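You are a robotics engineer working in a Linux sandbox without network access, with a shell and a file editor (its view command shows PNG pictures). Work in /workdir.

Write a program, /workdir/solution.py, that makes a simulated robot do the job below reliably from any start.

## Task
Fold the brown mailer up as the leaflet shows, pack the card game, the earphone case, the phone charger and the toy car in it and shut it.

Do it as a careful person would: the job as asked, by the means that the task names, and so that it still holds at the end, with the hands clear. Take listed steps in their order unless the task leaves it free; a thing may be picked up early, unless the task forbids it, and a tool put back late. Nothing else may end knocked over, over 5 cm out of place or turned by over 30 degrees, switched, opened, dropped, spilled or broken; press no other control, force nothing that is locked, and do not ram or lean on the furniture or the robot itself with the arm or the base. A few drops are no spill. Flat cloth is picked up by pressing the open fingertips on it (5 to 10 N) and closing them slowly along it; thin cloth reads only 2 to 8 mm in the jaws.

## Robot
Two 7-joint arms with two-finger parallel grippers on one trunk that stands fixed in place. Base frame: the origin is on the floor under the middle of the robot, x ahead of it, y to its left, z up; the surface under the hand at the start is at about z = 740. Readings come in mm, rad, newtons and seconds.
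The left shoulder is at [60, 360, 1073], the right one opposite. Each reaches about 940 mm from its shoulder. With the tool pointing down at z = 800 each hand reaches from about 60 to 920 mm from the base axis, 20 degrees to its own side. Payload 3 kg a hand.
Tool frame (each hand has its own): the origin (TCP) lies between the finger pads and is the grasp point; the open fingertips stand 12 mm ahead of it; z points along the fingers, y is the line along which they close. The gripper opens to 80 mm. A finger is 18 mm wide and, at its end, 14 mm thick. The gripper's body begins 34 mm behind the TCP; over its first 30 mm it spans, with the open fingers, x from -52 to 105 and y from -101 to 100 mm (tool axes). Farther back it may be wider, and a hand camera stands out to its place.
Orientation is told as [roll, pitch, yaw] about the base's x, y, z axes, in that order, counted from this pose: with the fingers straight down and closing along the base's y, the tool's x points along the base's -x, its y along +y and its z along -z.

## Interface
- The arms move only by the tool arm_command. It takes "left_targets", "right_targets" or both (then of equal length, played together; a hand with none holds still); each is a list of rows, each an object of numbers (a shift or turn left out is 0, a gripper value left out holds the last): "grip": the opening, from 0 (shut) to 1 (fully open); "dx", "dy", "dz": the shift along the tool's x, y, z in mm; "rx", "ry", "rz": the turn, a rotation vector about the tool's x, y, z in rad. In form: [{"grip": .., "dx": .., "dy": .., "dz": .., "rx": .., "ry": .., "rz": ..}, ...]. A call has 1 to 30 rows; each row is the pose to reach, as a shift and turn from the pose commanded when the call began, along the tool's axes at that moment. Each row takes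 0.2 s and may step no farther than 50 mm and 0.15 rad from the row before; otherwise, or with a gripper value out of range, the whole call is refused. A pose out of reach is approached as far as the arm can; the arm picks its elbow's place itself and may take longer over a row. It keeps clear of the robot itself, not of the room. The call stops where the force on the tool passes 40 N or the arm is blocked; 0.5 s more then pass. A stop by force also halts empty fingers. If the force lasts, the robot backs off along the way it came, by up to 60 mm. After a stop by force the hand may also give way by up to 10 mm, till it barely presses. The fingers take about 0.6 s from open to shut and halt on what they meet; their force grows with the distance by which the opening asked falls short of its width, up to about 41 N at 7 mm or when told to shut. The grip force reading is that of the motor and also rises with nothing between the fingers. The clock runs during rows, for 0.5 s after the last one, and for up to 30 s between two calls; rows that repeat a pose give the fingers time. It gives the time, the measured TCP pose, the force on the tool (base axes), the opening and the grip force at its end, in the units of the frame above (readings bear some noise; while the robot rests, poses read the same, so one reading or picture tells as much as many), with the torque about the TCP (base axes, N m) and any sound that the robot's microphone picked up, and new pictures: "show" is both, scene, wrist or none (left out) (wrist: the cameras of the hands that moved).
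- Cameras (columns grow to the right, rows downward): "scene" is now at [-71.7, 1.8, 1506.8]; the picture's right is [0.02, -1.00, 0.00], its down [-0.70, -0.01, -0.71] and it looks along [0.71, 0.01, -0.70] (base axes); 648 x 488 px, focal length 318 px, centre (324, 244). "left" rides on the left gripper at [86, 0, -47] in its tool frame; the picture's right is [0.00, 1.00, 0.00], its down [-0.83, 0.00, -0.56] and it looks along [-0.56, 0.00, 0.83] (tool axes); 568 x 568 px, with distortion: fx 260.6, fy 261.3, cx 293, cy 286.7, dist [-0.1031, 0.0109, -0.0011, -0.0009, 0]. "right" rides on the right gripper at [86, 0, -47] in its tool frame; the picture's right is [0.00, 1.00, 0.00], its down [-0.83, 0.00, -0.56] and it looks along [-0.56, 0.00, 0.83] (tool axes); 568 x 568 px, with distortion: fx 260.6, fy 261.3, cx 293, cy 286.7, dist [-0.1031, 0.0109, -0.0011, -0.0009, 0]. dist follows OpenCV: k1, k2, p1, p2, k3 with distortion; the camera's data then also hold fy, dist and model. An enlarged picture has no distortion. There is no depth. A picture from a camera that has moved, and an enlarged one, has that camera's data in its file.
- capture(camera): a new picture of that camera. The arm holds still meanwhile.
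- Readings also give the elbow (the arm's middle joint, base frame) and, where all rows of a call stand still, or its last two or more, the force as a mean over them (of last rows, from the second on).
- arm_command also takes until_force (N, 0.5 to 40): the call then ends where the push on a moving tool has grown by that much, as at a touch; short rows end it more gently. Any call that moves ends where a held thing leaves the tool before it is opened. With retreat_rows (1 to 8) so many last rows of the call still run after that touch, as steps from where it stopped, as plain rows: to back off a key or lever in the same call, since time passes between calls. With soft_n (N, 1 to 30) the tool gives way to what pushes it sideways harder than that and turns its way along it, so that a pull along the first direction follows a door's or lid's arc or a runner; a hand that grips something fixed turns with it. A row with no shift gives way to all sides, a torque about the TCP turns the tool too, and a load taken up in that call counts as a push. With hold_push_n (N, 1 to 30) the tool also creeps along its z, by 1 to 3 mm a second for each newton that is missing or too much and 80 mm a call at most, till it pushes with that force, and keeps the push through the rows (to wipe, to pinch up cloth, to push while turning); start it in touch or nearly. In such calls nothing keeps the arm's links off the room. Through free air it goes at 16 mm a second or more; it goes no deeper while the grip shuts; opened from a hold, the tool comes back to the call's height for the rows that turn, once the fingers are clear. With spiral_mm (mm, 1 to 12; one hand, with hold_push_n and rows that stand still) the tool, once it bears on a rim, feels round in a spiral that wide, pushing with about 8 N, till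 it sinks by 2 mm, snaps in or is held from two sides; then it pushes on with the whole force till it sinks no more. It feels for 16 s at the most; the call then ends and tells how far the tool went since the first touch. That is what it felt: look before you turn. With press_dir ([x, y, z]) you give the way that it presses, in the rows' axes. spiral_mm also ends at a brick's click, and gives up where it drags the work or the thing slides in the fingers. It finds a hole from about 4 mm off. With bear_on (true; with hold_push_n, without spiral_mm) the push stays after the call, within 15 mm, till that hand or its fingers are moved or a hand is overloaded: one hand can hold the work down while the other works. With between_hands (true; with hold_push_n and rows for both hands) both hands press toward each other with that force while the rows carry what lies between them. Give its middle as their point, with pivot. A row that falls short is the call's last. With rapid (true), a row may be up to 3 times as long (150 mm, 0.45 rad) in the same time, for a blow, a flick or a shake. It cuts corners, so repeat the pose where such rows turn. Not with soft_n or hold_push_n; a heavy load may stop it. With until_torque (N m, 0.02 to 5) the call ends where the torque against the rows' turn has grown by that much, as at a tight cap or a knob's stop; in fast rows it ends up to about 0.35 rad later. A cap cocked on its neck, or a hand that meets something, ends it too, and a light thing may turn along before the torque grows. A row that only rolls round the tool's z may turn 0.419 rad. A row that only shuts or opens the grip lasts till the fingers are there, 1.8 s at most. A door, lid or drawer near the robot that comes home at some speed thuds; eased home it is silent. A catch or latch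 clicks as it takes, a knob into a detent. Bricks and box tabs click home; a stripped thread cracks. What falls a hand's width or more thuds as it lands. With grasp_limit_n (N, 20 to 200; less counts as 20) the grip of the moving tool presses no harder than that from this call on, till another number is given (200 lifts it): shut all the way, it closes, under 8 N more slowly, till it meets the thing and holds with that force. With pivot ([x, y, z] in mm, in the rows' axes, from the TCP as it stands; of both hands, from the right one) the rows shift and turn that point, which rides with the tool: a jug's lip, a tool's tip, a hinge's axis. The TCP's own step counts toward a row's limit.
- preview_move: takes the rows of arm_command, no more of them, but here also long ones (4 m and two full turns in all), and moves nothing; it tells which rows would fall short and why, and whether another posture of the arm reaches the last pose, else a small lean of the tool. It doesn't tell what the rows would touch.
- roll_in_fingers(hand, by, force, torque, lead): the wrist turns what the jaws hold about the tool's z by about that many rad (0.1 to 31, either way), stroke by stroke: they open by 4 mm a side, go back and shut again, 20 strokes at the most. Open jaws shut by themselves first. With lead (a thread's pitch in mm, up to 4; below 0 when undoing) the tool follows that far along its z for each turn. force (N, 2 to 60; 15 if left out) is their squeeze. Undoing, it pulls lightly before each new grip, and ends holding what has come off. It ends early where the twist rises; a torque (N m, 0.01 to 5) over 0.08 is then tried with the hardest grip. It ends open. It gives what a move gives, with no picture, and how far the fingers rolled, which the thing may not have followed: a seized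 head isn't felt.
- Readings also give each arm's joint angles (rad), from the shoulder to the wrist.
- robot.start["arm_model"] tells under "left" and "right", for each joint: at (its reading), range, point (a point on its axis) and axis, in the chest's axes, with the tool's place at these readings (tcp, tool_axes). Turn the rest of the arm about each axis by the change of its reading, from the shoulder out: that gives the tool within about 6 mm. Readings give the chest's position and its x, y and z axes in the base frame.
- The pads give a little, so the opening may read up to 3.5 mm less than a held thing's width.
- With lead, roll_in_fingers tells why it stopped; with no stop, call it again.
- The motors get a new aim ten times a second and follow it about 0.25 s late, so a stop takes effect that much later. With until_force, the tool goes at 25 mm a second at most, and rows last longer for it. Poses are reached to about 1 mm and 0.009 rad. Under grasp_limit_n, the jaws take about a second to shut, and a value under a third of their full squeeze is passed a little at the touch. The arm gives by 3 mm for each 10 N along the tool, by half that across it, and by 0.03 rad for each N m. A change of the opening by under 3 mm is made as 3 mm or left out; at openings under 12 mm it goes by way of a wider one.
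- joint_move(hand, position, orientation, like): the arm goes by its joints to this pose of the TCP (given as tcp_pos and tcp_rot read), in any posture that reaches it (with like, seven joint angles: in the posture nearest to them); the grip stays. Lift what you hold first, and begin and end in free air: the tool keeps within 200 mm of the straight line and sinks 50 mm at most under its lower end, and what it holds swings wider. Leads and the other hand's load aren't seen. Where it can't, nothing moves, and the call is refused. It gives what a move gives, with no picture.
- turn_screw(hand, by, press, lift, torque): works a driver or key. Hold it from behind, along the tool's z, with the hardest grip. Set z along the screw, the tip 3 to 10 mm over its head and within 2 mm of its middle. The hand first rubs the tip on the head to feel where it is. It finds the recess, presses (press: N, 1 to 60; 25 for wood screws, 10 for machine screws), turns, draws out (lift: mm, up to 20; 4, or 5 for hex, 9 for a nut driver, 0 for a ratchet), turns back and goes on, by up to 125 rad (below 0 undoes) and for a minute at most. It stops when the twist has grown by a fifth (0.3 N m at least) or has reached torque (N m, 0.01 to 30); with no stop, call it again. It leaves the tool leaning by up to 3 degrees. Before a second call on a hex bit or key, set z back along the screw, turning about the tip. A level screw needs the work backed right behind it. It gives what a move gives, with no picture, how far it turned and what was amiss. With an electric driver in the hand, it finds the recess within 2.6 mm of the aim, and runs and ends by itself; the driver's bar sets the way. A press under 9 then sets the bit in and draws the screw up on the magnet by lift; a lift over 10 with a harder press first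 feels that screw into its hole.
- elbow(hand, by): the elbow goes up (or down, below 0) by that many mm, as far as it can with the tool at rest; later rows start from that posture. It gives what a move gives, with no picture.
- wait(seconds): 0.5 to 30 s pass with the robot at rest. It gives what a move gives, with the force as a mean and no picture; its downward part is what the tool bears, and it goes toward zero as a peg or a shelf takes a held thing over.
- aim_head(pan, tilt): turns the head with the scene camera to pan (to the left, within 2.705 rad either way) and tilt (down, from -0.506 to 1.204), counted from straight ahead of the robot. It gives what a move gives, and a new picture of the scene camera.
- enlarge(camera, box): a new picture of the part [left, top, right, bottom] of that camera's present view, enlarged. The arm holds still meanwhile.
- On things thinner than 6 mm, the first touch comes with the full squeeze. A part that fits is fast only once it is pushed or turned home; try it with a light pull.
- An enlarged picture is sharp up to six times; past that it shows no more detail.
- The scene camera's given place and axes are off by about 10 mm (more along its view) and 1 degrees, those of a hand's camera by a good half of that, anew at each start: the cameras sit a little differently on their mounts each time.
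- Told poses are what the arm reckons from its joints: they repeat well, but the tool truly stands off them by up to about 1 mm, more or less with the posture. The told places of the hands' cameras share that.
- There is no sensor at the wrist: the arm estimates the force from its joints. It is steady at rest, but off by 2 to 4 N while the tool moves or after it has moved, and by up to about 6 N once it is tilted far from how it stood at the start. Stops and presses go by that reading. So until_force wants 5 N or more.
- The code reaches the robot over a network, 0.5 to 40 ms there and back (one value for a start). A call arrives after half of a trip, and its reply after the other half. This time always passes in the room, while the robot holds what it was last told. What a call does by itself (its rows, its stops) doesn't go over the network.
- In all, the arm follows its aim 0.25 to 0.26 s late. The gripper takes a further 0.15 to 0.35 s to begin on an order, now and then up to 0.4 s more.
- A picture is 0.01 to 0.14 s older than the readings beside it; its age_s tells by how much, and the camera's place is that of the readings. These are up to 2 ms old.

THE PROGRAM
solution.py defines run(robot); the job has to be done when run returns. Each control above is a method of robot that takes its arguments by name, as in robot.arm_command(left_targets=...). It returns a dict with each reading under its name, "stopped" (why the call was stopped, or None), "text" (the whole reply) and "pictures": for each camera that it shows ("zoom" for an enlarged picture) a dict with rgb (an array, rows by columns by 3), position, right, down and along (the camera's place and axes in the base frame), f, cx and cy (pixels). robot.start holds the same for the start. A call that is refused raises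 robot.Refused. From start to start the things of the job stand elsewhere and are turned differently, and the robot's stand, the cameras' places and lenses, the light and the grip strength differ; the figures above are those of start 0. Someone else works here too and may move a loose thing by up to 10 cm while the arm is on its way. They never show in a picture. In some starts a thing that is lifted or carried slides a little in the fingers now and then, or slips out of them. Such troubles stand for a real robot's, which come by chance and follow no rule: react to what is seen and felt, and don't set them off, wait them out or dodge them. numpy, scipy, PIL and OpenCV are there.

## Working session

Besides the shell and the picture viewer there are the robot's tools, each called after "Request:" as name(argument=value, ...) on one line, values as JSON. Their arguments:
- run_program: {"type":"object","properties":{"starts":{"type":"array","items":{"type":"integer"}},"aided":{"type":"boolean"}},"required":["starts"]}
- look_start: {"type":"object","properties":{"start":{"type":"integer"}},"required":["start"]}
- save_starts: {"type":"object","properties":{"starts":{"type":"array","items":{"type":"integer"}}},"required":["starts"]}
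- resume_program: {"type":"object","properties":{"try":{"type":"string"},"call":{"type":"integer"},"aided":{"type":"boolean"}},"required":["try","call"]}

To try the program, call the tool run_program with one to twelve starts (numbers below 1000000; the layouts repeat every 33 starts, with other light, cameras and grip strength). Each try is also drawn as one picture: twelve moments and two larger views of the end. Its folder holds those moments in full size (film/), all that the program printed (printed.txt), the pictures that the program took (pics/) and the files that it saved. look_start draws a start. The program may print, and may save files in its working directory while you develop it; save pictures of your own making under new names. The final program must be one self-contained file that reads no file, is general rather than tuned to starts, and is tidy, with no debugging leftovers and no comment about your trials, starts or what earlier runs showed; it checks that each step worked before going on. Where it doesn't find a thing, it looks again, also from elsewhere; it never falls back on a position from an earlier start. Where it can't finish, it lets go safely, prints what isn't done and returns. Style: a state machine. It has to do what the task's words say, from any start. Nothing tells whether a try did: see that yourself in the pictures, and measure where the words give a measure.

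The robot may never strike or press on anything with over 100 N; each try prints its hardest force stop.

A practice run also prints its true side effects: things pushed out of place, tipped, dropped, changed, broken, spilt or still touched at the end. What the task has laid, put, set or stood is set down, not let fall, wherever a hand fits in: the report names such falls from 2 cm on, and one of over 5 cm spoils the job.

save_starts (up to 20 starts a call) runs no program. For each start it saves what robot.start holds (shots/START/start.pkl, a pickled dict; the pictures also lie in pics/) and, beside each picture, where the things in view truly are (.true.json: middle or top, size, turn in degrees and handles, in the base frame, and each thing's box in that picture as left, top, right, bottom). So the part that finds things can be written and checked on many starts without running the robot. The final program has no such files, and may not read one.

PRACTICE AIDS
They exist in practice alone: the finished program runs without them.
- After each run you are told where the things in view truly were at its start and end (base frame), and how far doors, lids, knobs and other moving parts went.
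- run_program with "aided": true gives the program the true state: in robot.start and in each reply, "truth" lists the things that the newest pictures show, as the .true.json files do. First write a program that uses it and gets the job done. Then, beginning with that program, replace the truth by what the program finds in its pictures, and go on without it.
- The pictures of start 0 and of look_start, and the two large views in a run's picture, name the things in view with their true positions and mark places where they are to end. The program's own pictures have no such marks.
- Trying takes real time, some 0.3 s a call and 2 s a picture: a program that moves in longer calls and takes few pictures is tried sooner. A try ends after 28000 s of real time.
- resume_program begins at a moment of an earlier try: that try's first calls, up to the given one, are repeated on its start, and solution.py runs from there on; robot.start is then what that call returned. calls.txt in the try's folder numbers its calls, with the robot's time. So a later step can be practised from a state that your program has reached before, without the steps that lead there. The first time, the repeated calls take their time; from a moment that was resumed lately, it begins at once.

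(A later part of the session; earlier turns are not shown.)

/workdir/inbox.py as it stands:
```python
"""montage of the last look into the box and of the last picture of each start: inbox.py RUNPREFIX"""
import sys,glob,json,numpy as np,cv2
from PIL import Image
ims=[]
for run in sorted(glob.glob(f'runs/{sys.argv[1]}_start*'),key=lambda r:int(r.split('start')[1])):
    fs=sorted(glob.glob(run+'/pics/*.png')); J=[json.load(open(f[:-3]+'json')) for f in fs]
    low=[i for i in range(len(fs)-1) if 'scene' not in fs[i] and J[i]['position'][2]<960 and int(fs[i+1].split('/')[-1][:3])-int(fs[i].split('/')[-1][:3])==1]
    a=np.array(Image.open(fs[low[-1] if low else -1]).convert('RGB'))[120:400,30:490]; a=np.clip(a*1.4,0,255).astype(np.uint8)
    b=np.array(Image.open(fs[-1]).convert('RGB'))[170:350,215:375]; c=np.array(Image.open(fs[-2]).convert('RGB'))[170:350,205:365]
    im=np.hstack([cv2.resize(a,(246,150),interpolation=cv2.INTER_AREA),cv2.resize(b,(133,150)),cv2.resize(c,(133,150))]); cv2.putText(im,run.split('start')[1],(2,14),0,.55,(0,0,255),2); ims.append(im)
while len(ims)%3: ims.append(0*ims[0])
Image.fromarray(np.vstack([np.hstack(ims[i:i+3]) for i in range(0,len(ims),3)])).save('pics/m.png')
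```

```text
truly, parts that move: brown mailer left outer wall turns from 90 (shut) to 0 (open) degrees: -0 at the start, -0.6 to 90.3 on the way, 89.6 at the end; brown mailer left wall top turns from 90 (shut) to 0 (open) degrees: -0 at the start, -0 to 86.7 on the way, 83.6 at the end; brown mailer left inner wall turns from 90 (shut) to 0 (open) degrees: -0 at the start, -0 to 109.6 on the way, 95.7 at the end; brown mailer left front ear turns from 90 (shut) to 0 (open) degrees: -0 at the start, -14.2 to 172 on the way, 89.5 at the end; brown mailer left back ear turns from 90 (shut) to 0 (open) degrees: 0 at the start, -48.8 to 172 on the way, 89.5 at the end; brown mailer front wall turns from 90 (shut) to 0 (open) degrees: 0 at the start, 0 to 141.6 on the way, 89.3 at the end; brown mailer back wall turns from 90 (shut) to 0 (open) degrees: -0 at the start, -0 to 153.4 on the way, 91 at the end; brown mailer left lid wing turns from 90 (shut) to 0 (open) degrees: 0 at the start, 0 to 172 on the way, 103.2 at the end
The mailer is folded, packed and shut.

start 149: the program ran to its end; ended at 440 s after 209 calls; force stops 0; side effects: none; picture: runs/053_start149/film.png
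truly, at the start (base frame, mm): brown mailer middle [599.0, 223.0, 741.0], turned -44.0 degrees; card game middle [701.0, -237.0, 753.0], turned -176.0 degrees; brown mailer inside top [601.0, 225.0, 743.0], turned -44.0 degrees; earphone case middle [780.0, -222.0, 755.0], turned -84.0 degrees; phone charger middle [767.0, -126.0, 755.0], turned -91.0 degrees; toy car middle [684.0, -136.0, 754.0], turned -75.0 degrees; brown mailer left outer wall middle [510.0, 307.0, 741.0], turned to -0.0 degrees (shut 90.0, open 0.0); brown mailer front wall middle [540.0, 161.0, 741.0], turned to 0.0 degrees (shut 90.0, open 0.0); brown mailer back wall middle [658.0, 285.0, 741.0], turned to -0.0 degrees (shut 90.0, open 0.0); brown mailer left front ear middle [457.0, 241.0, 741.0], turned to -0.0 degrees (shut 90.0, open 0.0); brown mailer left wall top middle [486.0, 329.0, 741.0], turned to 0.0 degrees (shut 90.0, open 0.0); brown mailer left back ear middle [573.0, 363.0, 741.0], turned to 0.0 degrees (shut 90.0, open 0.0); brown mailer left inner wall middle [463.0, 351.0, 741.0], turned to 0.0 degrees (shut 90.0, open 0.0); brown mailer right outer wall middle [687.0, 138.0, 741.0], turned to -0.0 degrees (shut 90.0, open 0.0); lost property tray middle [732.0, -179.0, 748.0], turned -171.0 degrees; brown mailer right front ear middle [624.0, 82.0, 741.0], turned to -0.0 degrees (shut 90.0, open 0.0)
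truly, at the end (base frame, mm): brown mailer right wall top middle [569.0, 45.0, 800.0], turned to 81.8 degrees (shut 90.0, open 0.0); brown mailer left wall top middle [563.0, 226.0, 800.0], turned to 83.9 degrees (shut 90.0, open 0.0); brown mailer right lid wing middle [569.0, 58.0, 776.0], turned to 101.3 degrees (shut 90.0, open 0.0); brown mailer right outer wall middle [569.0, 42.0, 771.0], turned to 89.6 degrees (shut 90.0, open 0.0); brown mailer right inner wall middle [568.0, 49.0, 772.0], turned to 97.4 degrees (shut 90.0, open 0.0); brown mailer left lid wing middle [564.0, 213.0, 776.0], turned to 103.2 degrees (shut 90.0, open 0.0); brown mailer left outer wall middle [563.0, 229.0, 771.0], turned to 89.5 degrees (shut 90.0, open 0.0); brown mailer left inner wall middle [563.0, 222.0, 772.0], turned to 95.4 degrees (shut 90.0, open 0.0); brown mailer lid middle [566.0, 135.0, 797.0], turned to 91.3 degrees (shut 90.0, open 0.0); brown mailer front wall middle [509.0, 134.0, 770.0], turned to 89.3 degrees (shut 90.0, open 0.0); brown mailer back wall middle [622.0, 137.0, 771.0], turned to 91.1 degrees (shut 90.0, open 0.0); lost property tray middle [732.0, -179.0, 748.0], turned -171.0 degrees
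truly, parts that move: brown mailer left outer wall turns from 90 (shut) to 0 (open) degrees: -0 at the start, -0.5 to 90.2 on the way, 89.5 at the end; brown mailer front wall turns from 90 (shut) to 0 (open) degrees: 0 at the start, 0 to 141.7 on the way, 89.3 at the end; brown mailer back wall turns from 90 (shut) to 0 (open) degrees: -0 at the start, -0 to 150 on the way, 91.1 at the end; brown mailer left front ear turns from 90 (shut) to 0 (open) degrees: -0 at the start, -14.3 to 172 on the way, 89.5 at the end; brown mailer left wall top turns from 90 (shut) to 0 (open) degrees: 0 at the start, 0 to 84.7 on the way, 83.9 at the end; brown mailer left back ear turns from 90 (shut) to 0 (open) degrees: 0 at the start, -35.4 to 165.7 on the way, 89.5 at the end; brown mailer left inner wall turns from 90 (shut) to 0 (open) degrees: 0 at the start, 0 to 111.6 on the way, 95.4 at the end; brown mailer right outer wall turns from 90 (shut) to 0 (open) degrees: -0 at the start, -0 to 90.2 on the way, 89.6 at the end
The mailer is folded, packed and shut.

start 129: the program ran to its end; ended at 501 s after 251 calls; force stops 1, the hardest at 40 N; side effects: none; picture: runs/053_start129/film.png
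truly, at the start (base frame, mm): brown mailer middle [643.0, 235.0, 741.0], turned -27.0 degrees; card game middle [590.0, -61.0, 753.0], turned 44.0 degrees; brown mailer inside top [644.0, 239.0, 743.0], turned -27.0 degrees; earphone case middle [539.0, -123.0, 755.0], turned 135.0 degrees; phone charger middle [610.0, -188.0, 755.0], turned 129.0 degrees; toy car middle [667.0, -127.0, 754.0], turned 145.0 degrees; lost property tray middle [603.0, -125.0, 748.0], turned 49.0 degrees; brown mailer left outer wall middle [534.0, 291.0, 741.0], turned to -0.0 degrees (shut 90.0, open 0.0); brown mailer left wall top middle [505.0, 306.0, 741.0], turned to 0.0 degrees (shut 90.0, open 0.0); brown mailer left inner wall middle [476.0, 320.0, 741.0], turned to 0.0 degrees (shut 90.0, open 0.0); brown mailer left front ear middle [502.0, 213.0, 741.0], turned to -0.0 degrees (shut 90.0, open 0.0); brown mailer left back ear middle [579.0, 362.0, 741.0], turned to 0.0 degrees (shut 90.0, open 0.0); brown mailer front wall middle [604.0, 159.0, 741.0], turned to 0.0 degrees (shut 90.0, open 0.0); brown mailer back wall middle [682.0, 311.0, 741.0], turned to -0.0 degrees (shut 90.0, open 0.0); brown mailer left lid wing middle [628.0, 434.0, 741.0], turned to 0.0 degrees (shut 90.0, open 0.0); brown mailer lid middle [720.0, 386.0, 741.0], turned to -0.0 degrees (shut 90.0, open 0.0)
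truly, at the end (base frame, mm): brown mailer left wall top middle [567.0, 236.0, 800.0], turned to 83.9 degrees (shut 90.0, open 0.0); brown mailer right wall top middle [567.0, 56.0, 800.0], turned to 81.5 degrees (shut 90.0, open 0.0); brown mailer left lid wing middle [568.0, 223.0, 776.0], turned to 103.2 degrees (shut 90.0, open 0.0); brown mailer left outer wall middle [567.0, 240.0, 771.0], turned to 89.5 degrees (shut 90.0, open 0.0); brown mailer left inner wall middle [567.0, 233.0, 772.0], turned to 95.3 degrees (shut 90.0, open 0.0); brown mailer right lid wing middle [568.0, 68.0, 776.0], turned to 101.1 degrees (shut 90.0, open 0.0); brown mailer right outer wall middle [567.0, 53.0, 771.0], turned to 89.6 degrees (shut 90.0, open 0.0); brown mailer right inner wall middle [567.0, 60.0, 772.0], turned to 97.7 degrees (shut 90.0, open 0.0); brown mailer lid middle [568.0, 146.0, 797.0], turned to 91.5 degrees (shut 90.0, open 0.0); brown mailer back wall middle [623.0, 146.0, 771.0], turned to 90.9 degrees (shut 90.0, open 0.0); brown mailer front wall middle [510.0, 146.0, 770.0], turned to 89.4 degrees (shut 90.0, open 0.0); lost property tray middle [603.0, -125.0, 748.0], turned 49.0 degrees
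truly, parts that move: brown mailer left outer wall turns from 90 (shut) to 0 (open) degrees: -0 at the start, -0.6 to 89.9 on the way, 89.5 at the end; brown mailer left wall top turns from 90 (shut) to 0 (open) degrees: 0 at the start, 0 to 86.4 on the way, 83.9 at the end; brown mailer left inner wall turns from 90 (shut) to 0 (open) degrees: 0 at the start, 0 to 109.2 on the way, 95.3 at the end; brown mailer left front ear turns from 90 (shut) to 0 (open) degrees: -0 at the start, -14.6 to 172 on the way, 89.5 at the end; brown mailer left back ear turns from 90 (shut) to 0 (open) degrees: 0 at the start, -46.8 to 171.6 on the way, 89.5 at the end; brown mailer front wall turns from 90 (shut) to 0 (open) degrees: 0 at the start, 0 to 141.8 on the way, 89.4 at the end; brown mailer back wall turns from 90 (shut) to 0 (open) degrees: -0 at the start, -0 to 152.9 on the way, 90.9 at the end; brown mailer left lid wing turns from 90 (shut) to 0 (open) degrees: 0 at the start, 0 to 172 on the way, 103.2 at the end
Trouble with packing the four things: the toy car is not between the fingers
The mailer is folded, packed and shut.

start 126: the program ran to its end; ended at 474 s after 241 calls; force stops 0; side effects: none; picture: runs/053_start126/film.png
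truly, at the start (base frame, mm): brown mailer middle [607.0, 305.0, 741.0], turned -56.0 degrees; card game middle [681.0, -229.0, 753.0], turned -131.0 degrees; brown mailer inside top [610.0, 308.0, 743.0], turned -56.0 degrees; earphone case middle [726.0, -163.0, 755.0], turned -40.0 degrees; phone charger middle [650.0, -104.0, 755.0], turned -46.0 degrees; toy car middle [598.0, -170.0, 754.0], turned -30.0 degrees; brown mailer front wall middle [536.0, 258.0, 741.0], turned to 0.0 degrees (shut 90.0, open 0.0); brown mailer left front ear middle [473.0, 354.0, 741.0], turned to -0.0 degrees (shut 90.0, open 0.0); brown mailer left outer wall middle [539.0, 407.0, 741.0], turned to -0.0 degrees (shut 90.0, open 0.0); brown mailer left wall top middle [521.0, 434.0, 741.0], turned to 0.0 degrees (shut 90.0, open 0.0); lost property tray middle [662.0, -167.0, 748.0], turned -126.0 degrees; brown mailer back wall middle [678.0, 353.0, 741.0], turned to -0.0 degrees (shut 90.0, open 0.0); brown mailer right front ear middle [601.0, 163.0, 741.0], turned to -0.0 degrees (shut 90.0, open 0.0); brown mailer left inner wall middle [503.0, 460.0, 741.0], turned to 0.0 degrees (shut 90.0, open 0.0); brown mailer left back ear middle [613.0, 448.0, 741.0], turned to 0.0 degrees (shut 90.0, open 0.0); brown mailer right outer wall middle [675.0, 204.0, 741.0], turned to -0.0 degrees (shut 90.0, open 0.0)
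truly, at the end (base frame, mm): brown mailer right wall top middle [569.0, 62.0, 800.0], turned to 81.7 degrees (shut 90.0, open 0.0); brown mailer left wall top middle [566.0, 242.0, 800.0], turned to 85.3 degrees (shut 90.0, open 0.0); brown mailer right lid wing middle [569.0, 74.0, 776.0], turned to 101.5 degrees (shut 90.0, open 0.0); brown mailer right outer wall middle [569.0, 59.0, 771.0], turned to 89.6 degrees (shut 90.0, open 0.0); brown mailer right inner wall middle [569.0, 66.0, 772.0], turned to 97.5 degrees (shut 90.0, open 0.0); brown mailer left lid wing middle [567.0, 229.0, 776.0], turned to 103.2 degrees (shut 90.0, open 0.0); brown mailer left outer wall middle [566.0, 246.0, 771.0], turned to 89.5 degrees (shut 90.0, open 0.0); brown mailer left inner wall middle [566.0, 238.0, 772.0], turned to 94.0 degrees (shut 90.0, open 0.0); brown mailer lid middle [568.0, 152.0, 797.0], turned to 91.3 degrees (shut 90.0, open 0.0); brown mailer back wall middle [623.0, 153.0, 771.0], turned to 91.1 degrees (shut 90.0, open 0.0); brown mailer front wall middle [510.0, 151.0, 770.0], turned to 89.3 degrees (shut 90.0, open 0.0); lost property tray middle [662.0, -167.0, 748.0], turned -126.0 degrees
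truly, parts that move: brown mailer front wall turns from 90 (shut) to 0 (open) degrees: 0 at the start, 0 to 141.8 on the way, 89.3 at the end; brown mailer left front ear turns from 90 (shut) to 0 (open) degrees: -0 at the start, -14.6 to 172 on the way, 89.5 at the end; brown mailer left outer wall turns from 90 (shut) to 0 (open) degrees: -0 at the start, -1.5 to 90.4 on the way, 89.5 at the end; brown mailer left wall top turns from 90 (shut) to 0 (open) degrees: 0 at the start, 0 to 85.3 on the way, 85.3 at the end; brown mailer back wall turns from 90 (shut) to 0 (open) degrees: -0 at the start, -0 to 150.8 on the way, 91.1 at the end; brown mailer right front ear turns from 90 (shut) to 0 (open) degrees: -0 at the start, -14.6 to 172 on the way, 89.5 at the end; brown mailer left inner wall turns from 90 (shut) to 0 (open) degrees: 0 at the start, 0 to 109.8 on the way, 94 at the end; brown mailer left back ear turns from 90 (shut) to 0 (open) degrees: 0 at the start, -38.9 to 172 on the way, 89.5 at the end
Trouble with packing the four things: the phone charger is not between the fingers
The mailer is folded, packed and shut.
```

```bash
cd /workdir && python inbox.py 053 2>&1 | tail -1; grep -n "^def fold_front" src/d_moves.py; sed -n 1,110p src/d_moves.py
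```

```text
33:def fold_front(arms, most=147):
136:def fold_front_ear(arms, side):

# ---------------------------------------------------------------- sliding the flat blank

def drag_tip(side, yaw, lean, aside=100):
    """Shut fingers that bear on the blank with one corner. Both hands are abreast when the blank has the yaw given."""
    across = turn(z=-yaw)
    axes = across @ tool(180 - 90 * side, lean)
    return pose(vec(15, 30, 0.3) + across @ vec(0, -aside * side, 0), axes, 0, (0, 14 * np.sign(-axes[2, 1]), 12))


def drag_blank(arms, tips, route):
    arms.move({side: [shifted(tip, z=z) for z in (70, 9, 0)] for side, tip in tips.items()}, step=(45, 30, 5))
    arms.follow(tips, route, step=14)
    arms.move({side: [shifted(arms.here(side), z=z) for z in (12, 70)] for side in tips}, step=(10, 40))


# ---------------------------------------------------------------- front and back wall
# A crease springs back by about half, so every flap is bent well past the angle at which it is to stay.
# These two folds are made with the blank's left part over the table's edge, where a finger gets under it.

def front_push(angle):
    """Shut fingers under the front wall's edge, and from 60 degrees on against its outer face."""
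    c, s = cos_sin(angle)
    lean = np.interp(angle, (100, 170), (30, 28))
    axes = tool(90, np.interp(angle, (40, 80), (-8, 0)), -lean)
    if angle <= 60:
        return pose((-70, -48.5 - 58 * c - 1.5 * s, -12.4 + 58 * s - 1.5 * c), axes, 0, FAR_EDGE)
    r = np.interp(angle, (60, 120, 180), (42, 46, 47))
    rise = max(0, 18 * cos_sin(angle + lean - 180)[1])
    return pose((-70, -56.5 - r * c - 1.5 * s, 1.5 + r * s - 1.5 * c + rise), axes, 0, FAR_EDGE)


def fold_front(arms, most=147):
    def hold(z):
        return pose((30, 7, z), tool(270, 0, 26), 50, CAMERA_EDGE)

    def finger(y, z):
        return pose((-70, y, z), tool(90, -8, -30), 0, FAR_EDGE)

    arms.move({LEFT: [hold(90), hold(45), hold(9), hold(5), hold(-5)],
               RIGHT: [finger(-130, 100), finger(-128, 55), finger(-126, 10), finger(-122, -8), finger(-112, -21)]},
              step=(40, 40, 20, 10, 6))
    angles = (0, 10, 20, 30, 40, 50, 60, 75, 90, 105, 120, 135, most)
    arms.move({RIGHT: [finger(-106.5, -21)] + [front_push(angle) for angle in angles]}, step=12)
    arms.wait(6)
    arms.move({RIGHT: [front_push(angle) for angle in (140, 120, 100, 80)] + [finger(-110, 75)]}, step=20)
    arms.move({LEFT: [hold(20), shifted(hold(80), y=90)], RIGHT: [finger(-112, 85), finger(-150, 130)]}, step=(10, 40))


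def back_finger(y, z, lean, x=-62):
    return pose((x, y, z), tool(270, np.interp(x, (-60, -30), (-9, 0)), lean), 0, FAR_EDGE)


def back_push(angle, x=-62, lean=None):
    """Shut fingers under the back wall's top crease, and from 40 degrees on against its outer face."""
    c, s = cos_sin(angle)
    lean = lean or np.interp(angle, (15, 45, 90), (57, 62, 55))
    if angle <= 40:
        return back_finger(49.5 + 58 * c + 1.5 * s, -5.5 + 58 * s - 1.5 * c, lean, x)
    r = np.interp(angle, (40, 90, 150), (47, 45, 47))
    return back_finger(56.5 + r * c + 1.5 * s, 1.5 + r * s - 1.5 * c, lean, x)


def fold_back(arms, most=162):
    """The left hand lifts the lid by its far end, slides down it to the back wall and pushes that over.

    The lid is raised steeply first, so that the tuck flap's edge passes the hand's body.
    """
    def hold(y, z, lean=24):
        return pose((45, y, z), tool(90, 0, -lean), 50, CAMERA_EDGE)

    arms.move({RIGHT: [hold(-40, 95), hold(5, 80), hold(-5, 30), hold(-18, 9), hold(-18, 5), hold(-18, -6)],
               LEFT: [back_finger(y, z, 30) for y, z in ((270, 120), (290, 75), (290, 45), (289, 10), (285, -8), (275, -21))]},
              step=(40, 40, 40, 20, 10, 6))
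    arms.move({LEFT: [back_finger(*row) for row in (
        (268, -21, 30), (266, 5, 30), (260, 45, 30), (244, 88, 40), (218, 122, 52), (182, 145, 61), (145, 160, 66),
        (112, 160, 66), (106, 110, 66), (112, 75, 63), (120, 40, 58), (117, 10, 57))]}, step=[25] * 11 + [12])
    arms.move({LEFT: [back_push(angle) for angle in (15, 28, 40, 52, 65, 80)]}, step=14)
    arms.move({LEFT: [back_push(*row) for row in ((92, -60, 49), (105, -50, 42), (118, -30, 39), (128, -6, 38), (136, -8, 37))],
               RIGHT: [hold(-18, -6, lean) for lean in (25, 26, 27, 28, 29)]}, step=12)
    arms.move({LEFT: [back_push(angle, -8, 36) for angle in (138, 141, 144, 146)],
               RIGHT: [hold(*row) for row in ((-16, 10, 29), (-10, 30, 30), (-8, 55, 32), (-4, 80, 35), (0, 88, 36),
                                              (-50, 80, 36), (-120, 80, 36), (-190, 110, 25))]},
              step=(14, 14, 14, 14, 14, 40, 40, 40))
    arms.move({LEFT: [back_push(angle, -8, lean) for angle, lean in ((148, 31), (153, 26), (158, 22), (most, 18))]}, step=1)
    arms.wait(10)
    arms.move({LEFT: [back_push(angle, -8, lean) for angle, lean in ((155, 22), (140, 30), (120, 37), (100, 38), (80, 38))]
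               + [back_finger(115, 40, 38, -8), back_finger(215, 70, 38, -8)]}, step=25)


# ---------------------------------------------------------------- holding and carrying the box

Grip = namedtuple("Grip", "side x lean opening")


def on_front_wall(grip, angle=90.0, above=0.0, gap=0):
    """Jaws astride the front wall, x from its middle, with the hand leaning out to its own side."""
    c, s = cos_sin(angle)
    x, r = grip.x + above * np.tan(np.radians(grip.lean)), 41 + above
    return sided(grip.side, (x, -56.5 - r * c, 1.5 + r * s), 180, grip.lean, angle - 90, gap)


def take_box(arms, grip, angle=90.0):
    way = [on_front_wall(grip, angle, above, grip.opening) for above in (90, 40, 0)]
    way += [on_front_wall(grip, angle)] * 3 + [on_front_wall(grip)]
    arms.move({grip.side: way}, step=(45, 40, 20, 10, 10, 10, 10))


def leave_box(arms, grip):
    wide = arms.here(grip.side, min(grip.opening, 30))
```

View /workdir/runs/053_start114/film.png

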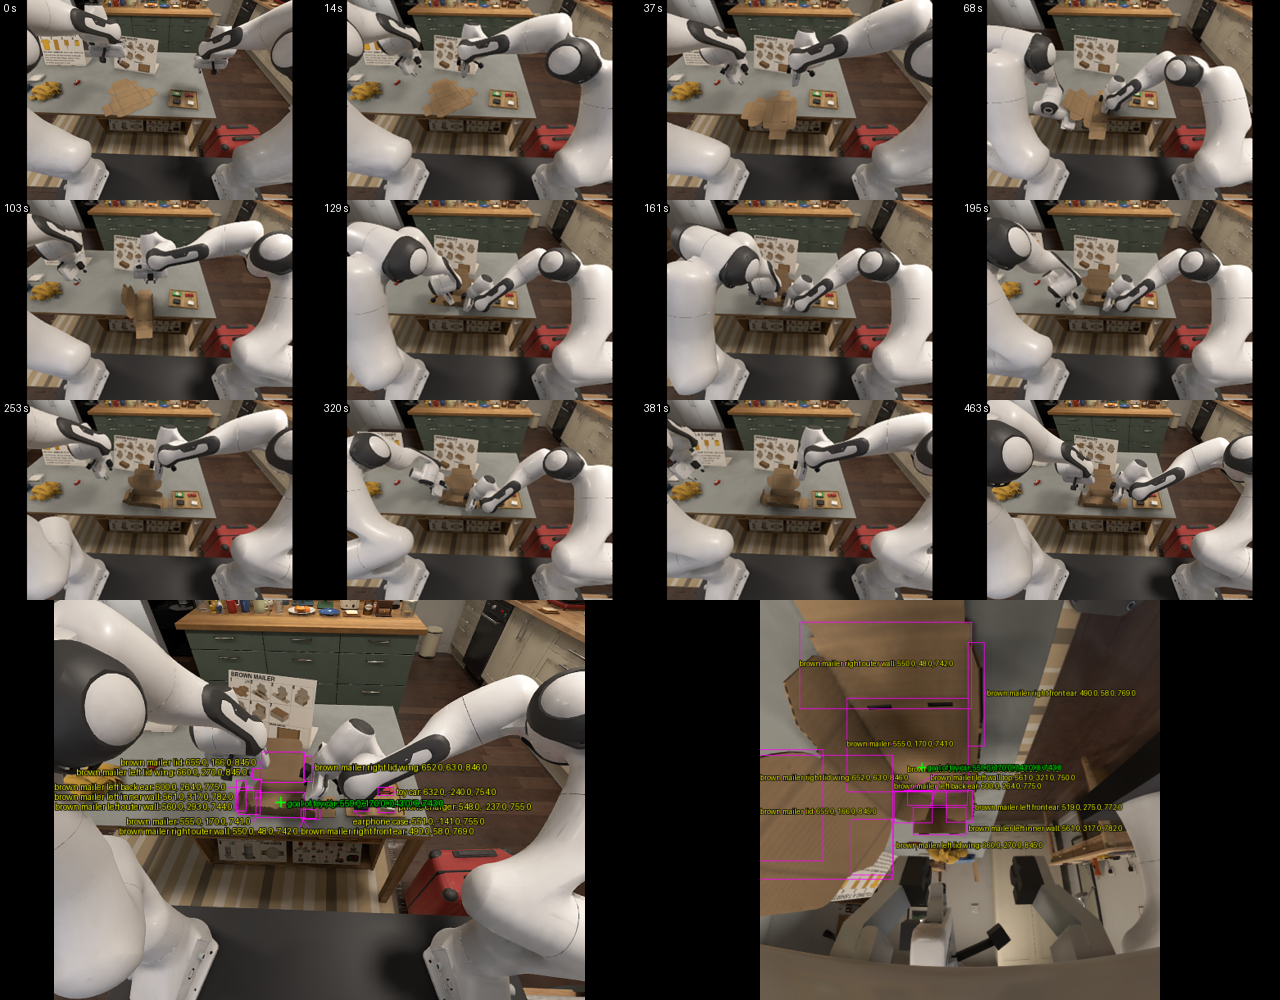

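```bash
cd /workdir && for r in 053_start114 053_start107 052_start76 052_start135; do (OMP_NUM_THREADS=1 timeout 250 python -W ignore rp.py $r left_side > /tmp/rp_$r.txt 2>&1 &) ; done; sleep 100; for r in 053_start114 053_start107 052_start76 052_start135; do echo == $r; cat /tmp/rp_$r.txt | cut -c1-170; done; grep -n "def move" -B3 -A62 src/b_*.py src/c_*.py src/a_*.py | cut -d- -f3- | cut -c1-140
```

```text
== 053_start114
  look 016_right.png True [569.4 242.7 -56.9] {}
align edge [433.   0.] tray [ 597.1 -168.8  175.5]
  look 024_right.png True [492.1 163.  -10.6] {}
  look 033_right.png True [467.5 150.5   0.3] {}
align edge [433.   0.] tray [ 597.1 -168.8  175.5]
  look 045_right.png True [468.  151.5  -0.2] {'front': 85}
align edge [433.   0.] tray [ 597.1 -168.8  175.5]
  look 061_right.png True [477.1 126.    6.2] {'front': 85, 'back': 86, 'lid': -17}
== 053_start107
  look 016_right.png True [651.7 183.3  37.3] {}
align edge [479.  -0.] tray [ 654.8 -140.4   48.5]
  look 024_right.png True [539.5 147.   10.4] {}
  look 033_right.png True [515.8 149.9   3.7] {}
align edge [479.  -0.] tray [ 654.8 -140.4   48.5]
  look 045_right.png True [516.7 151.1   3.3] {'front': 85}
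align edge [479.  -0.] tray [ 654.8 -140.4   48.5]
  look 064_right.png True [529.9  24.3  12.6] {'front': 82, 'back': 62, 'lid': -14}
Trouble with folding the back wall: the back wall does not stay up
  look 071_right.png True [531.1  24.8  12.5] {'front': 84, 'back': 57, 'lid': -8}
align edge [479.  -0.] tray [ 654.8 -140.4   48.5]
  station [511.6 150.    2.2] tray [ 654.8 -140.4   48.5]
  look 085_right.png True [512.3 150.9   2. ] {'front': 85, 'back': 52, 'lid': -4}
  look 100_right.png True [519.4 137.7   5.7] {'front': 86, 'back': 87, 'lid': -16}
== 052_start76
  look 016_right.png True [678.9 262.5  11.6] {}
align edge [480.  -0.] tray [670.5  -5.2 155.4]
  look 026_right.png True [558.5 295.   11.3] {}
  look 035_right.png True [515.2 270.9   2.9] {}
align edge [480.  -0.] tray [670.5  -5.2 155.4]
  look 048_right.png True [515.1 273.1   1.8] {'front': 83}
align edge [480.  -0.] tray [670.5  -5.2 155.4]
  look 064_right.png True [557.3 152.5  20.3] {'front': 82, 'back': 57, 'lid': 0}
Trouble with folding the back wall: the back wall does not stay up
  look 071_right.png True [555.  153.6  20.4] {'front': 82, 'back': 57, 'lid': 0}
align edge [480.  -0.] tray [670.5  -5.2 155.4]
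  station [512.2 270.    2.2] tray [670.5  -5.2 155.4]
  look 084_right.png True [511.6 270.6   2.9] {'front': 82, 'back': 55, 'lid': -2}
  look 099_right.png True [518.5 260.    6.4] {'front': 83, 'back': 88, 'lid': -18}
== 052_start135
  look 016_right.png True [608.9  56.4   3.6] {}
align edge [431.   0.] tray [ 707.2 -307.6   34.4]
  look 024_right.png True [473.9 145.9   2.5] {}
  look 033_right.png True [465.3 149.9   2.1] {}
align edge [431.   0.] tray [ 707.2 -307.6   34.4]
  look 045_right.png True [465.4 150.9   1.7] {'front': 86}
align edge [431.   0.] tray [ 707.2 -307.6   34.4]
  look 064_right.png True [476.8  17.8   7.4] {'front': 85, 'back': 63, 'lid': -13}
Trouble with folding the back wall: the back wall does not stay up
  look 074_right.png True [476.6  18.4   7.3] {'front': 84, 'back': 58, 'lid': -7}
align edge [431.   0.] tray [ 707.2 -307.6   34.4]
  station [464. 150.   2.] tray [ 707.2 -307.6   34.4]
  look 087_right.png True [463.5 149.5   2.5] {'front': 85, 'back': 54, 'lid': -5}
  look 102_right.png True [470.2 136.2   4. ] {'front': 86, 'back': 86, 'lid': -17}
            orientation=Rotation.from_matrix(target.axes @ POINTING_DOWN).as_euler("xyz").tolist())
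        self.aim[side] = self.measured(side)

src/c_arms.py:102:    def move(self, ways, step=40.0, may_stop=False, **options):
        """Plays a list of poses for each hand named, in rows of at most `step` mm (one number, or one for each pose).

        Where a stop is allowed for, by may_stop or until_force, it returns how many poses were not reached.
        After another stop by force it takes up both hands' ways again, more slowly.
        """
        length = max(map(len, ways.values()))
        ways = {side: [from_frame(p, self.place) for p in way + way[-1:] * (length - len(way))]
                for side, way in ways.items()}
        steps, before, jolts = np.resize(step, length), dict(self.aim), 0
        while len(steps):
            rows, reached = self.rows(ways, steps)
            stopped, done = self.send(rows, options)
            ways = {side: way[reached[done]:] for side, way in ways.items()}
            steps = steps[reached[done]:]
            if stopped and (may_stop or "until_force" in options):
                return max(len(steps), 1)
            if stopped == "fell short":
                raise FellShort("a hand did not reach its pose")
            if stopped and "left the tool" not in stopped:
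                jolts += 1
                if jolts > 2:
                    raise StepFailed(f"a hand keeps being {stopped}")
                ways = {side: ways.get(side, [before[side]] * len(steps)) for side in HAND}
                steps = np.minimum(steps / 2, 8)
        return 0

    def rows(self, ways, steps):
        """The rows of the next call, and how many poses of the ways are reached after each number of rows."""
        rows, reached, last = [], [0], dict(self.aim)
        for number, step in enumerate(steps):
            legs = {side: (way[number].position - last[side].position, rotation_between(last[side], way[number]))
                    for side, way in ways.items()}
            count = int(np.ceil(max(max(np.linalg.norm(shift) / step, np.linalg.norm(spin) / self.ROW_TURN, 1)
                                    for shift, spin in legs.values()) - 1e-6))
            for part in np.arange(1, count + 1) / count:
                row = {side: Pose(last[side].position + part * shift, last[side].axes @ turn(*np.degrees(part * spin)),
                                  ways[side][number].gap) for side, (shift, spin) in legs.items()}
                if len(rows) == self.CALL_ROWS or any(
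                        np.linalg.norm(rotation_between(self.aim[side], row[side])) > self.CALL_TURN for side in row):
                    return rows, reached
                rows.append(row)
                reached.append(number + (part == 1))
            last = rows[-1]
        return rows, reached

    def send(self, rows, options):
        """One call. Returns why it stopped, if it did, and how many of its rows are done."""
        targets = {}
        for side in rows[0]:
            begin, listed = self.aim[side], []
            for row in rows:
                numbers = np.r_[begin.axes.T @ (row[side].position - begin.position), rotation_between(begin, row[side])]
                listed.append(dict(zip(("dx", "dy", "dz", "rx", "ry", "rz"), map(float, numbers))))
                if row[side].gap is not None:
                    listed[-1]["grip"] = float(np.clip(row[side].gap / 80, 0, 1))
            targets[f"{HAND[side]}_targets"] = listed
        self.reading = self.robot.arm_command(**targets, **options)
        lines = self.reading["text"].splitlines()
        self.clicks += sum(line.count("click") for line in lines if line.startswith("heard"))
        stopped = self.reading["stopped"] and next((line for line in lines if line.startswith("stopped")), "stopped")
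        overloaded = "passed its limit" in (stopped or "")
        for side in HAND:
```

```bash
cd /workdir; sed -n 1,88p src/z_dev.py | cut -c1-220; cat mk.py | cut -c1-200; cat lg.sh; sed -n 110,200p src/d_moves.py; sed -n 160,200p src/c_arms.py
```

```text
# ================================================================ development only
import time as _time, pickle as _pickle, base64 as _b64, traceback as _tb
np.set_printoptions(precision=1, suppress=True, linewidth=250)
DEV = dict(stop=None, override=False, resume=None, zoom=True)
_NAMES = {"front wall": "front", "back wall": "back", "lid": "lid", "tuck flap": "tuck"}
for _n in HAND.values():
    _NAMES.update({f"{_n} outer wall": f"{_n} wall", f"{_n} wall top": f"{_n} top", f"{_n} inner wall": f"{_n} inner wall",
                   f"{_n} front ear": f"{_n} front ear", f"{_n} back ear": f"{_n} back ear", f"{_n} lid wing": f"{_n} wing"})
def _short(n): return n if " " not in n else n[0].upper() + "".join(w[:2] for w in n.split()[1:])
def log(*a, f="log.txt"):
    with open(f, "a") as o: print(*a, file=o)
class _Halt(BaseException): pass
class Spy:
    def __init__(s, robot):
        s.r, s.start, s.Refused, s.n, s.things, s.t, s.aided = robot, robot.start, robot.Refused, 0, {}, robot.start["time"], "truth" in robot.start
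    def __getattr__(s, name):
        def call(**k):
            r = getattr(s.r, name)(**k); s.n += 1; s.t = r.get("time", s.t)
            if name in ("capture", "enlarge", "aim_head"):
                for t in r.get("truth", []): s.things[t["name"]] = t
            else:
                extra = [l[:230].split(" (the readings")[0] for l in r["text"].split("\n") if l and "by as much as was asked" not in l and not l.startswith(("left_", "right_", "time:", "chest ", "head ", "stops so far", 
                if extra: log("      TXT", s.n, extra)
                log(s.n, "%.1f" % s.t, *[f"{h[0]} {np.array(r[h+'_tcp_pos'])} F{np.array(r[h+'_wrist_force']).round()} g{r[h+'_finger_gap']:.0f} q{np.array(r.get(h+'_joint angles', []))}" for h in HAND.values()], f="move
            return r
        return call
    def mailer(s):
        st = {_NAMES[n[13:]]: t["now"] for n, t in s.things.items() if n[13:] in _NAMES}
        m = s.things.get("brown mailer")
        if m: st.update(x=m["centre"][0], y=m["centre"][1], yaw=m["yaw"], tilt=m.get("tilt", 0))
        return st
def _show(st):
    done = lambda k, v: ("ear" in k or "wall" in k or "top" in k) and 79 < v < 100 or k in ("front", "back") and 88.5 < v < 91.5
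    return " ".join("%s=%.0f" % (_short(k), v) for k, v in sorted(st.items()) if abs(v) > 2.5 and not done(k, v))
def _zoom(job, tag):
    spy = job.robot
    if not DEV["zoom"] or job.mailer is None: return
    if not hasattr(job, "scene"): job.scene = View(job.cameras["scene"], spy.capture(camera="scene")["pictures"]["scene"])
    u, v = job.scene.project(vec(*job.middle(), 800)) + job.scene.centre
    spy.enlarge(camera="scene", box=[int(u - 100), int(v - 75), int(u + 100), int(v + 75)])
    if tag: log("   ", tag, "#%d t%.0f" % (spy.n, spy.t), "g%.0f/%.0f" % (job.arms.gap(LEFT), job.arms.gap(RIGHT)), _show(spy.mailer()))
class DevJob(Job):
    def measure(s, views):
        before, other_shapes, t = dict(s.mailer), s.other_shapes, _time.process_time(); ok = Job.measure(s, views); t = _time.process_time() - t
        _zoom(s, ""); tr = s.robot.mailer(); F = fit(MAILER, s.mailer, views, dict(x=1), (3,))
        err = {k: wrap(s.mailer.get(k, 0) - v) for k, v in tr.items() if k != "tilt"}
        log("    look #%d t%.0f" % (s.robot.n, s.robot.t), "ok" if ok else "LOST", "%.2f" % F.share, "cpu%.1f" % t, _show(tr or s.mailer), "| ERR", *["%.1f" % err.get(k, 0) for k in ("x", "y", "yaw")], _show({k: v for k,
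        log(_b64.b64encode(_pickle.dumps((s.robot.n, before, s.loose, other_shapes, tr, {k: vars(c) for k, c in s.cameras.items()}))).decode(), f="looks.txt")
        if tr.get("tilt", 0) > 25: raise _Halt()
        if DEV["override"] and tr and (not ok or max(abs(err.get(k, 0)) for k in ("x", "y", "yaw")) > 3.5 or max(abs(err.get(k, 0)) for k in ("front", "back", "lid")) > 7):
            log("    OVERRIDE"); tr.pop("tilt", 0); s.mailer.update({k: v for k, v in tr.items() if k in s.mailer or abs(v) > 3}); s.arms.place = place_of(s.mailer); return True
        return ok
    def carry(s, station): log("    station", station, "tray", s.tray); Job.carry(s, station)
    def let_go(s): log("    FAILED", _tb.format_exc().splitlines()[-1][:300]); _zoom(s, "failed"); Job.let_go(s)
def _state(name):
    def state(s):
        keep = {k: v for k, v in vars(s).items() if k not in ("robot", "arms", "cameras", "scene", "survey", "seen")}
        log(s.robot.n, name, _b64.b64encode(_pickle.dumps((name, keep, {k: vars(c) for k, c in s.cameras.items()}, s.arms.place))).decode(), f="states.txt")
        log(name.upper(), len(s.packed) or "", "#%d t%.0f" % (s.robot.n, s.robot.t), *(["edge", s.edge * (1, 57), "tray", s.tray] if name == "align" else []))
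        if name == DEV["stop"]: raise _Halt()
        return getattr(Job, name)(s)
    return state
for _n in Job.TO_DO: setattr(DevJob, _n, _state(_n))
def _watched(f):
    def g(arms, *a, **k):
        r = f(arms, *a, **k)
        if isinstance(arms, Arms): _zoom(_JOB[0], f.__name__)
        return r
    return g
for _n in ("leave_ear", "latch_side", "fork_wings", "push_wings", "clamp_wings", "fold_tuck", "lower_lid"): globals()[_n] = _watched(globals()[_n])
_JOB = [None]; _spot = spot
def spot(item, view, area, light=1.0):
    s = _JOB[0]; f = _spot(item, view, area, light); p = f and f.place; t = s.robot.things.get(item.name)
    if t and light < 1: t = dict(t, centre=into_frame(vec(*t["centre"]), place_of(s.mailer)).round().tolist() + t["centre"][2:], yaw=round(t["yaw"] - s.mailer["yaw"]))
    tp = t and vec(*t["centre"][:2], t["yaw"] + 90 * (item.name == "card game"))
    log("    spot #%d" % s.robot.n, item.name, p, *["SIDE"] * bool(f and f.height > f.width), t and (t["centre"], t["yaw"], t.get("tilt")), f and "s%.2f" % f.score or "", *(["ERR", into_frame(p, tp), "%.0f" % (wrap(2 * (
    return f
_slide = slide_item
def slide_item(arms, side, item, axes, shift):
    log("    slide #%d" % _JOB[0].robot.n, item.name, item.place, shift); _slide(arms, side, item, axes, shift)
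_put, _pick, _drilled = put_item, pick_item, set()
def _down(job, item, place, shift, lean=(0, 0)):
    arms, side = job.arms, job.packer
    item = reached_for(side, item._replace(place=place), job.tray, place_of(job.mailer))._replace(floor=0)
    flip = 1 if item.place[2] == place[2] else -1; arms.place = item.place
    arms.move({side: [shifted(arms.here(side), z=30), opened(on_item(item, 60), None)]}, step=30); arms.move({side: [opened(on_item(item, -2), None)]}, step=5, until_force=7)
"""mk.py final | mk.py [stop=state] [override=0] [resume=RUN:CALL] -> solution.py"""
import sys,glob,time
src=''.join(open(f).read() for f in sorted(glob.glob('/workdir/src/[a-f]_*.py')))
if sys.argv[1:]!=['final']:
    src+=open('/workdir/src/z_dev.py').read()
    for a in sys.argv[1:]:
        k,v=a.split('=')
        if k=='resume':
            from mv import moves
            R={}
            for one in v.split(','):
                run,call=one.split(':'); l=[l.split() for l in open(f'/workdir/runs/{run}/states.txt') if l.split()[0]==call][-1]
                m=[m for m in moves(run) if m['n']<=int(call)][-1]; R[tuple(m['left']['p'].tolist()+m['right']['p'].tolist())]=(int(call),l[2])
            src+=f'DEV["resume"]={R!r}\n'
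        else: src+=f'DEV["{k}"]={int(v) if v.isdigit() else repr(v)}\n'
open('/workdir/solution.py','w').write(src); compile(src,'s','exec'); print(len(src.splitlines()),'lines',time.ctime())
#!/bin/bash
# lg.sh RUN START [width]
grep -v "TXT [0-9]* \['stops so far[^']*'\]$" /workdir/runs/$1_start$2/log.txt | sed 's/(the readings are from.*//; s/<run_path>.StepFailed: //; s/stops so far[^,]*, the hardest at//; s/the force on the tool passed its limit//; s/approached as far as the arm can//; s/(1 is at the shoulder)//' | cut -c1-${3:-200}
    wide = arms.here(grip.side, min(grip.opening, 30))
    arms.move({grip.side: [wide, wide, wide, drawn_back(wide, 65)]}, step=25)


def carry_box(arms, grip, route):
    """Takes the held box along a route of places, just off the table."""
    arms.follow({grip.side: shifted(arms.here(grip.side, 0), z=4)}, route, step=[12] + [30] * (len(route) - 1))
    arms.move({grip.side: [shifted(arms.here(grip.side, 0), z=-4)]})


# ---------------------------------------------------------------- ears and side walls

def front_ear_push(side, angle, clear=0.0):
    c, s = cos_sin(angle)
    r, d = np.interp(angle, (0, 40, 150), (44, 39, 38)), np.interp(angle, (0, 90, 165), (14, 13, 12)) + clear
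    yaw, out = (np.interp(angle, (0, 120), values) for values in ((150, 138), (20, 8)))
    return sided(side, (90 + r * c + d * s, -56.5 + r * s - d * c, 32), yaw, out, 0, 0)


def back_ear_push(side, angle, clear=0.0):
    c, s = cos_sin(angle)
    d, r, z, yaw, out, back = (np.interp(angle, (15, 60, 140), values) for values in (
        (19, 14, 10), (44, 39, 38), (28, 33, 34), (180, 152, 110), (34, 26, 7), (-22, -12, -13)))
    return sided(side, (90 + r * c + (d + clear) * s, 60 - r * s + (d + clear) * c, z), yaw, out, back, 0)


def fold_front_ear(arms, side):
    arms.move({side: [sided(side, (150, -90, 100), 150, 20, 0, 0), front_ear_push(side, 0, 18)]})
    arms.move({side: [front_ear_push(side, angle) for angle in (0, 20, 40, 60, 80, 100, 120, 140, 155, 166)]}, step=14)
    arms.move({side: [shifted(front_ear_push(side, 155, 2), z=45)]}, step=30)


def ear_pinch(side, y, z, gap):
    return sided(side, (91, y, z), 90, 0, -5, gap)


def fold_back_ear(arms, side, angle):
    """Gets behind the back ear, which stands at the angle given, pushes it round onto its wall and then pinches it."""
    x, y = vec(78, 84) + 53 * cos_sin(-min(angle, -20))
    arms.move({side: [sided(side, (150, 10, 85), 165, 30, -10, 0)]
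               + [sided(side, at, 180, 34, -22, 0) for at in ((180, 75, 50), (170, y + 3, 32), (x, y, 28))]}, step=30)
    arms.move({side: [back_ear_push(side, angle) for angle in (-20, 0, 20, 40, 60, 80, 100, 120, 140, 155, 170, 180)]}, step=14)
    arms.move({side: [shifted(back_ear_push(side, 165, 2), z=45)] + [ear_pinch(side, 25, 88, 44)] * 2
               + [ear_pinch(side, 36, 40, gap) for gap in (44, 0, 0, 0, 0)]}, step=25)


def draw_back_wall_in(arms, side):
    arms.move({side: [swung(ear_pinch(side, 36, 40, 0), vec(0, 56.5, 1.5), x=angle) for angle in (6, 12, 16, 20)]}, until_force=12)


def leave_ear(arms, side):
    wide = arms.here(side, 30)
    arms.move({side: [wide, wide, wide, shifted(wide, z=70)]}, step=25)


def on_inner_wall(wall, folds, r):
    """The point (x, z) of the inner wall's outer face, r from its crease, given the wall's and the two top folds' angles."""
    return (vec(93.3, 1.5) + 58 * cos_sin(wall) + 7 * cos_sin(wall + folds / 2)
            + r * cos_sin(wall + folds) + 1.5 * cos_sin(wall + folds - 90))


def side_finger(side, at, lean, gap, corner):
    """The inner finger at a point (x, z): its pad for corner 0, its back for corner 14."""
    return sided(side, (at[0], -5, at[1]), 90, lean, -7, gap, (0, gap / 2 + corner, 12))


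def roll_side(arms, side):
    """The holding hand tips the box so that a finger gets under the side's end. That finger rolls it up and over."""
    grip = arms.here(-side, 0)

    def tipped(angle):
        return swung(grip, vec(-93 * side, 0, 0), y=-angle * side)

    def finger(*at):
        return side_finger(side, at, 22, 0, 14)

    arms.move({side: [finger(232, 90), finger(232, 40), finger(228, 22), finger(219, 15), finger(207, 15)],
               -side: [grip, tipped(6.5)]}, step=(40, 40, 12, 12, 12))
    way = [finger(207, 22)] + [finger(*on_inner_wall(*angles, 57) - (5, 9)) for angles in ((16, 13), (24, 20))]
    way += [side_finger(side, on_inner_wall(wall, folds, r), lean, gap, corner) for wall, folds, r, lean, gap, corner in (
        (34, 28, 47, 25, 10, 14), (45, 36, 47, 25, 25, 14), (58, 48, 47, 25, 40, 14), (70, 60, 47, 25, 55, 14),
        (82, 72, 46, 25, 62, 12), (90, 85, 45, 25, 62, 6), (90, 100, 44, 22, 60, 0))]
    arms.move({side: way, -side: [tipped(5), grip]}, step=12)
    way = []
    for folds, lean in ((115, 14), (130, 5), (145, -4), (158, -10)):
        at = on_inner_wall(90, folds, 42)
        way.append(side_finger(side, at, lean, (98.5 - at[0]) / cos_sin(lean)[0] + 1, 0))
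    way += [sided(side, (x, -5, 25), 90, lean, -7, gap) for x, lean, gap in (
        (88, -7, 19), (89, -4, 14), (90.5, -1, 9), (90.5, 0, 4), (90.5, 0, 4), (90.5, 0, 4))]
    arms.move({side: way}, step=[8] * 4 + [3] * 6)

        lines = self.reading["text"].splitlines()
        self.clicks += sum(line.count("click") for line in lines if line.startswith("heard"))
        stopped = self.reading["stopped"] and next((line for line in lines if line.startswith("stopped")), "stopped")
        overloaded = "passed its limit" in (stopped or "")
        for side in HAND:
            wanted, found = rows[-1].get(side, self.aim[side]), self.measured(side)
            miss = max(np.linalg.norm(found.position - wanted.position), 150 * np.linalg.norm(rotation_between(found, wanted)))
            unloaded = np.linalg.norm(self.reading[f"{HAND[side]}_wrist_force"]) < 5
            astray = miss > (3 if unloaded else 22)
            self.aim[side] = found if astray or overloaded or (stopped and side in rows[-1]) else wanted
            stopped = stopped or ("fell short" if astray and miss > 15 else None)
        at_row = re.search(r"stopped in row (\d+)", stopped or "")
        return stopped, int(at_row.group(1)) - 1 if at_row else len(rows)
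```

```bash
cd /workdir && for r in 053_start114 053_start107 052_start135 052_start76 053_start117; do echo $r; awk '$1>=34 && $1<=66 {printf "%s:%s%s ", $1,$2,substr($4,1,1)}' runs/$r/calls.txt; echo; done; awk '$1>=62 && $1<=110 {printf "%s:%s%s ", $1,$2,substr($4,1,1)}' runs/053_start114/calls.txt
```

```text
053_start114
34:57.4a 35:58.3a 36:58.3c 37:58.3c 38:62.3a 39:67.8a 40:69.6a 41:72.1a 42:76.3a 43:79.5a 44:90.0w 45:93.1a 46:95.8a 47:96.7a 48:96.7c 49:96.7c 50:99.1a 51:103.2a 52:107.1a 53:112.4a 54:113.2a 55:115.3a 56:117.6a 57:118.5a 58:118.5c 59:118.5c 60:122.5a 61:124.4a 62:128.5a 63:129.5a 64:132.4a 65:136.9a 66:141.0a 
053_start107
34:57.0a 35:57.9a 36:57.9c 37:57.9c 38:62.1a 39:67.6a 40:69.4a 41:71.6a 42:73.1a 43:77.4a 44:80.5a 45:91.0w 46:94.1a 47:96.6a 48:97.5a 49:97.5c 50:97.5c 51:100.5a 52:101.7a 53:103.3a 54:104.2a 55:104.2c 56:104.3c 57:107.8a 58:111.3a 59:114.3a 60:115.8a 61:120.7a 62:121.4a 63:123.5a 64:127.6a 65:128.5a 66:128.5c 
052_start135
34:56.5a 35:57.4a 36:57.4c 37:57.5c 38:61.7a 39:67.2a 40:69.0a 41:71.4a 42:72.5a 43:76.2a 44:79.3a 45:89.8w 46:92.9a 47:95.4a 48:96.4a 49:96.4c 50:96.4c 51:99.4a 52:100.5a 53:102.3a 54:103.2a 55:105.8j 56:106.9a 57:106.9c 58:106.9c 59:109.8a 60:113.3a 61:117.4a 62:120.3a 63:121.0a 64:123.1a 65:127.2a 66:128.2a 
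052_start76
34:56.0a 35:57.8a 36:59.5a 37:60.4a 38:60.4c 39:60.5c 40:64.5a 41:70.0a 42:71.7a 43:74.2a 44:77.9a 45:81.0a 46:91.5w 47:94.6a 48:97.1a 49:98.0a 50:98.0c 51:98.0c 52:101.0a 53:102.1a 54:103.8a 55:104.7a 56:104.7c 57:104.8c 58:107.1a 59:110.8a 60:114.7a 61:119.4a 62:120.1a 63:122.2a 64:126.3a 65:127.2a 66:127.2c 
053_start117
34:48.7c 35:48.7c 36:52.7a 37:56.2a 38:62.8w 39:64.9a 40:66.7a 41:68.4a 42:69.3a 43:69.3c 44:69.3c 45:73.4a 46:78.9a 47:80.6a 48:83.2a 49:87.4a 50:90.6a 51:101.1w 52:104.2a 53:107.5a 54:108.4a 55:108.4c 56:108.4c 57:110.7a 58:114.0a 59:117.7a 60:122.1a 61:122.8a 62:124.9a 63:127.2a 64:128.2a 65:128.2c 66:128.2c 
62:128.5a 63:129.5a 64:132.4a 65:136.9a 66:141.0a 67:142.4a 68:144.7a 69:147.4a 70:152.3a 71:155.6a 72:161.4a 73:167.1a 74:172.4a 75:173.3a 76:175.4a 77:177.8a 78:180.1a 79:183.8a 80:184.7a 81:187.4j 82:188.6a 83:188.6c 84:188.6c 85:192.9a 86:195.0a 87:199.2a 88:200.3a 89:201.3a 90:204.2a 91:208.7a 92:211.2a 93:212.9a 94:215.2a 95:219.3a 96:224.0a 97:226.6a 98:228.1a 99:230.2a 100:234.4a 101:239.1a 102:242.9a 103:245.0a 104:247.1a 105:249.4a 106:253.3a 107:254.2a 108:256.9j 109:258.0a 110:258.0c 
```

```bash
cd /workdir && python mk.py stop=pack
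```

```text
1848 lines Sun Jan  3 22:41:21 2027
```

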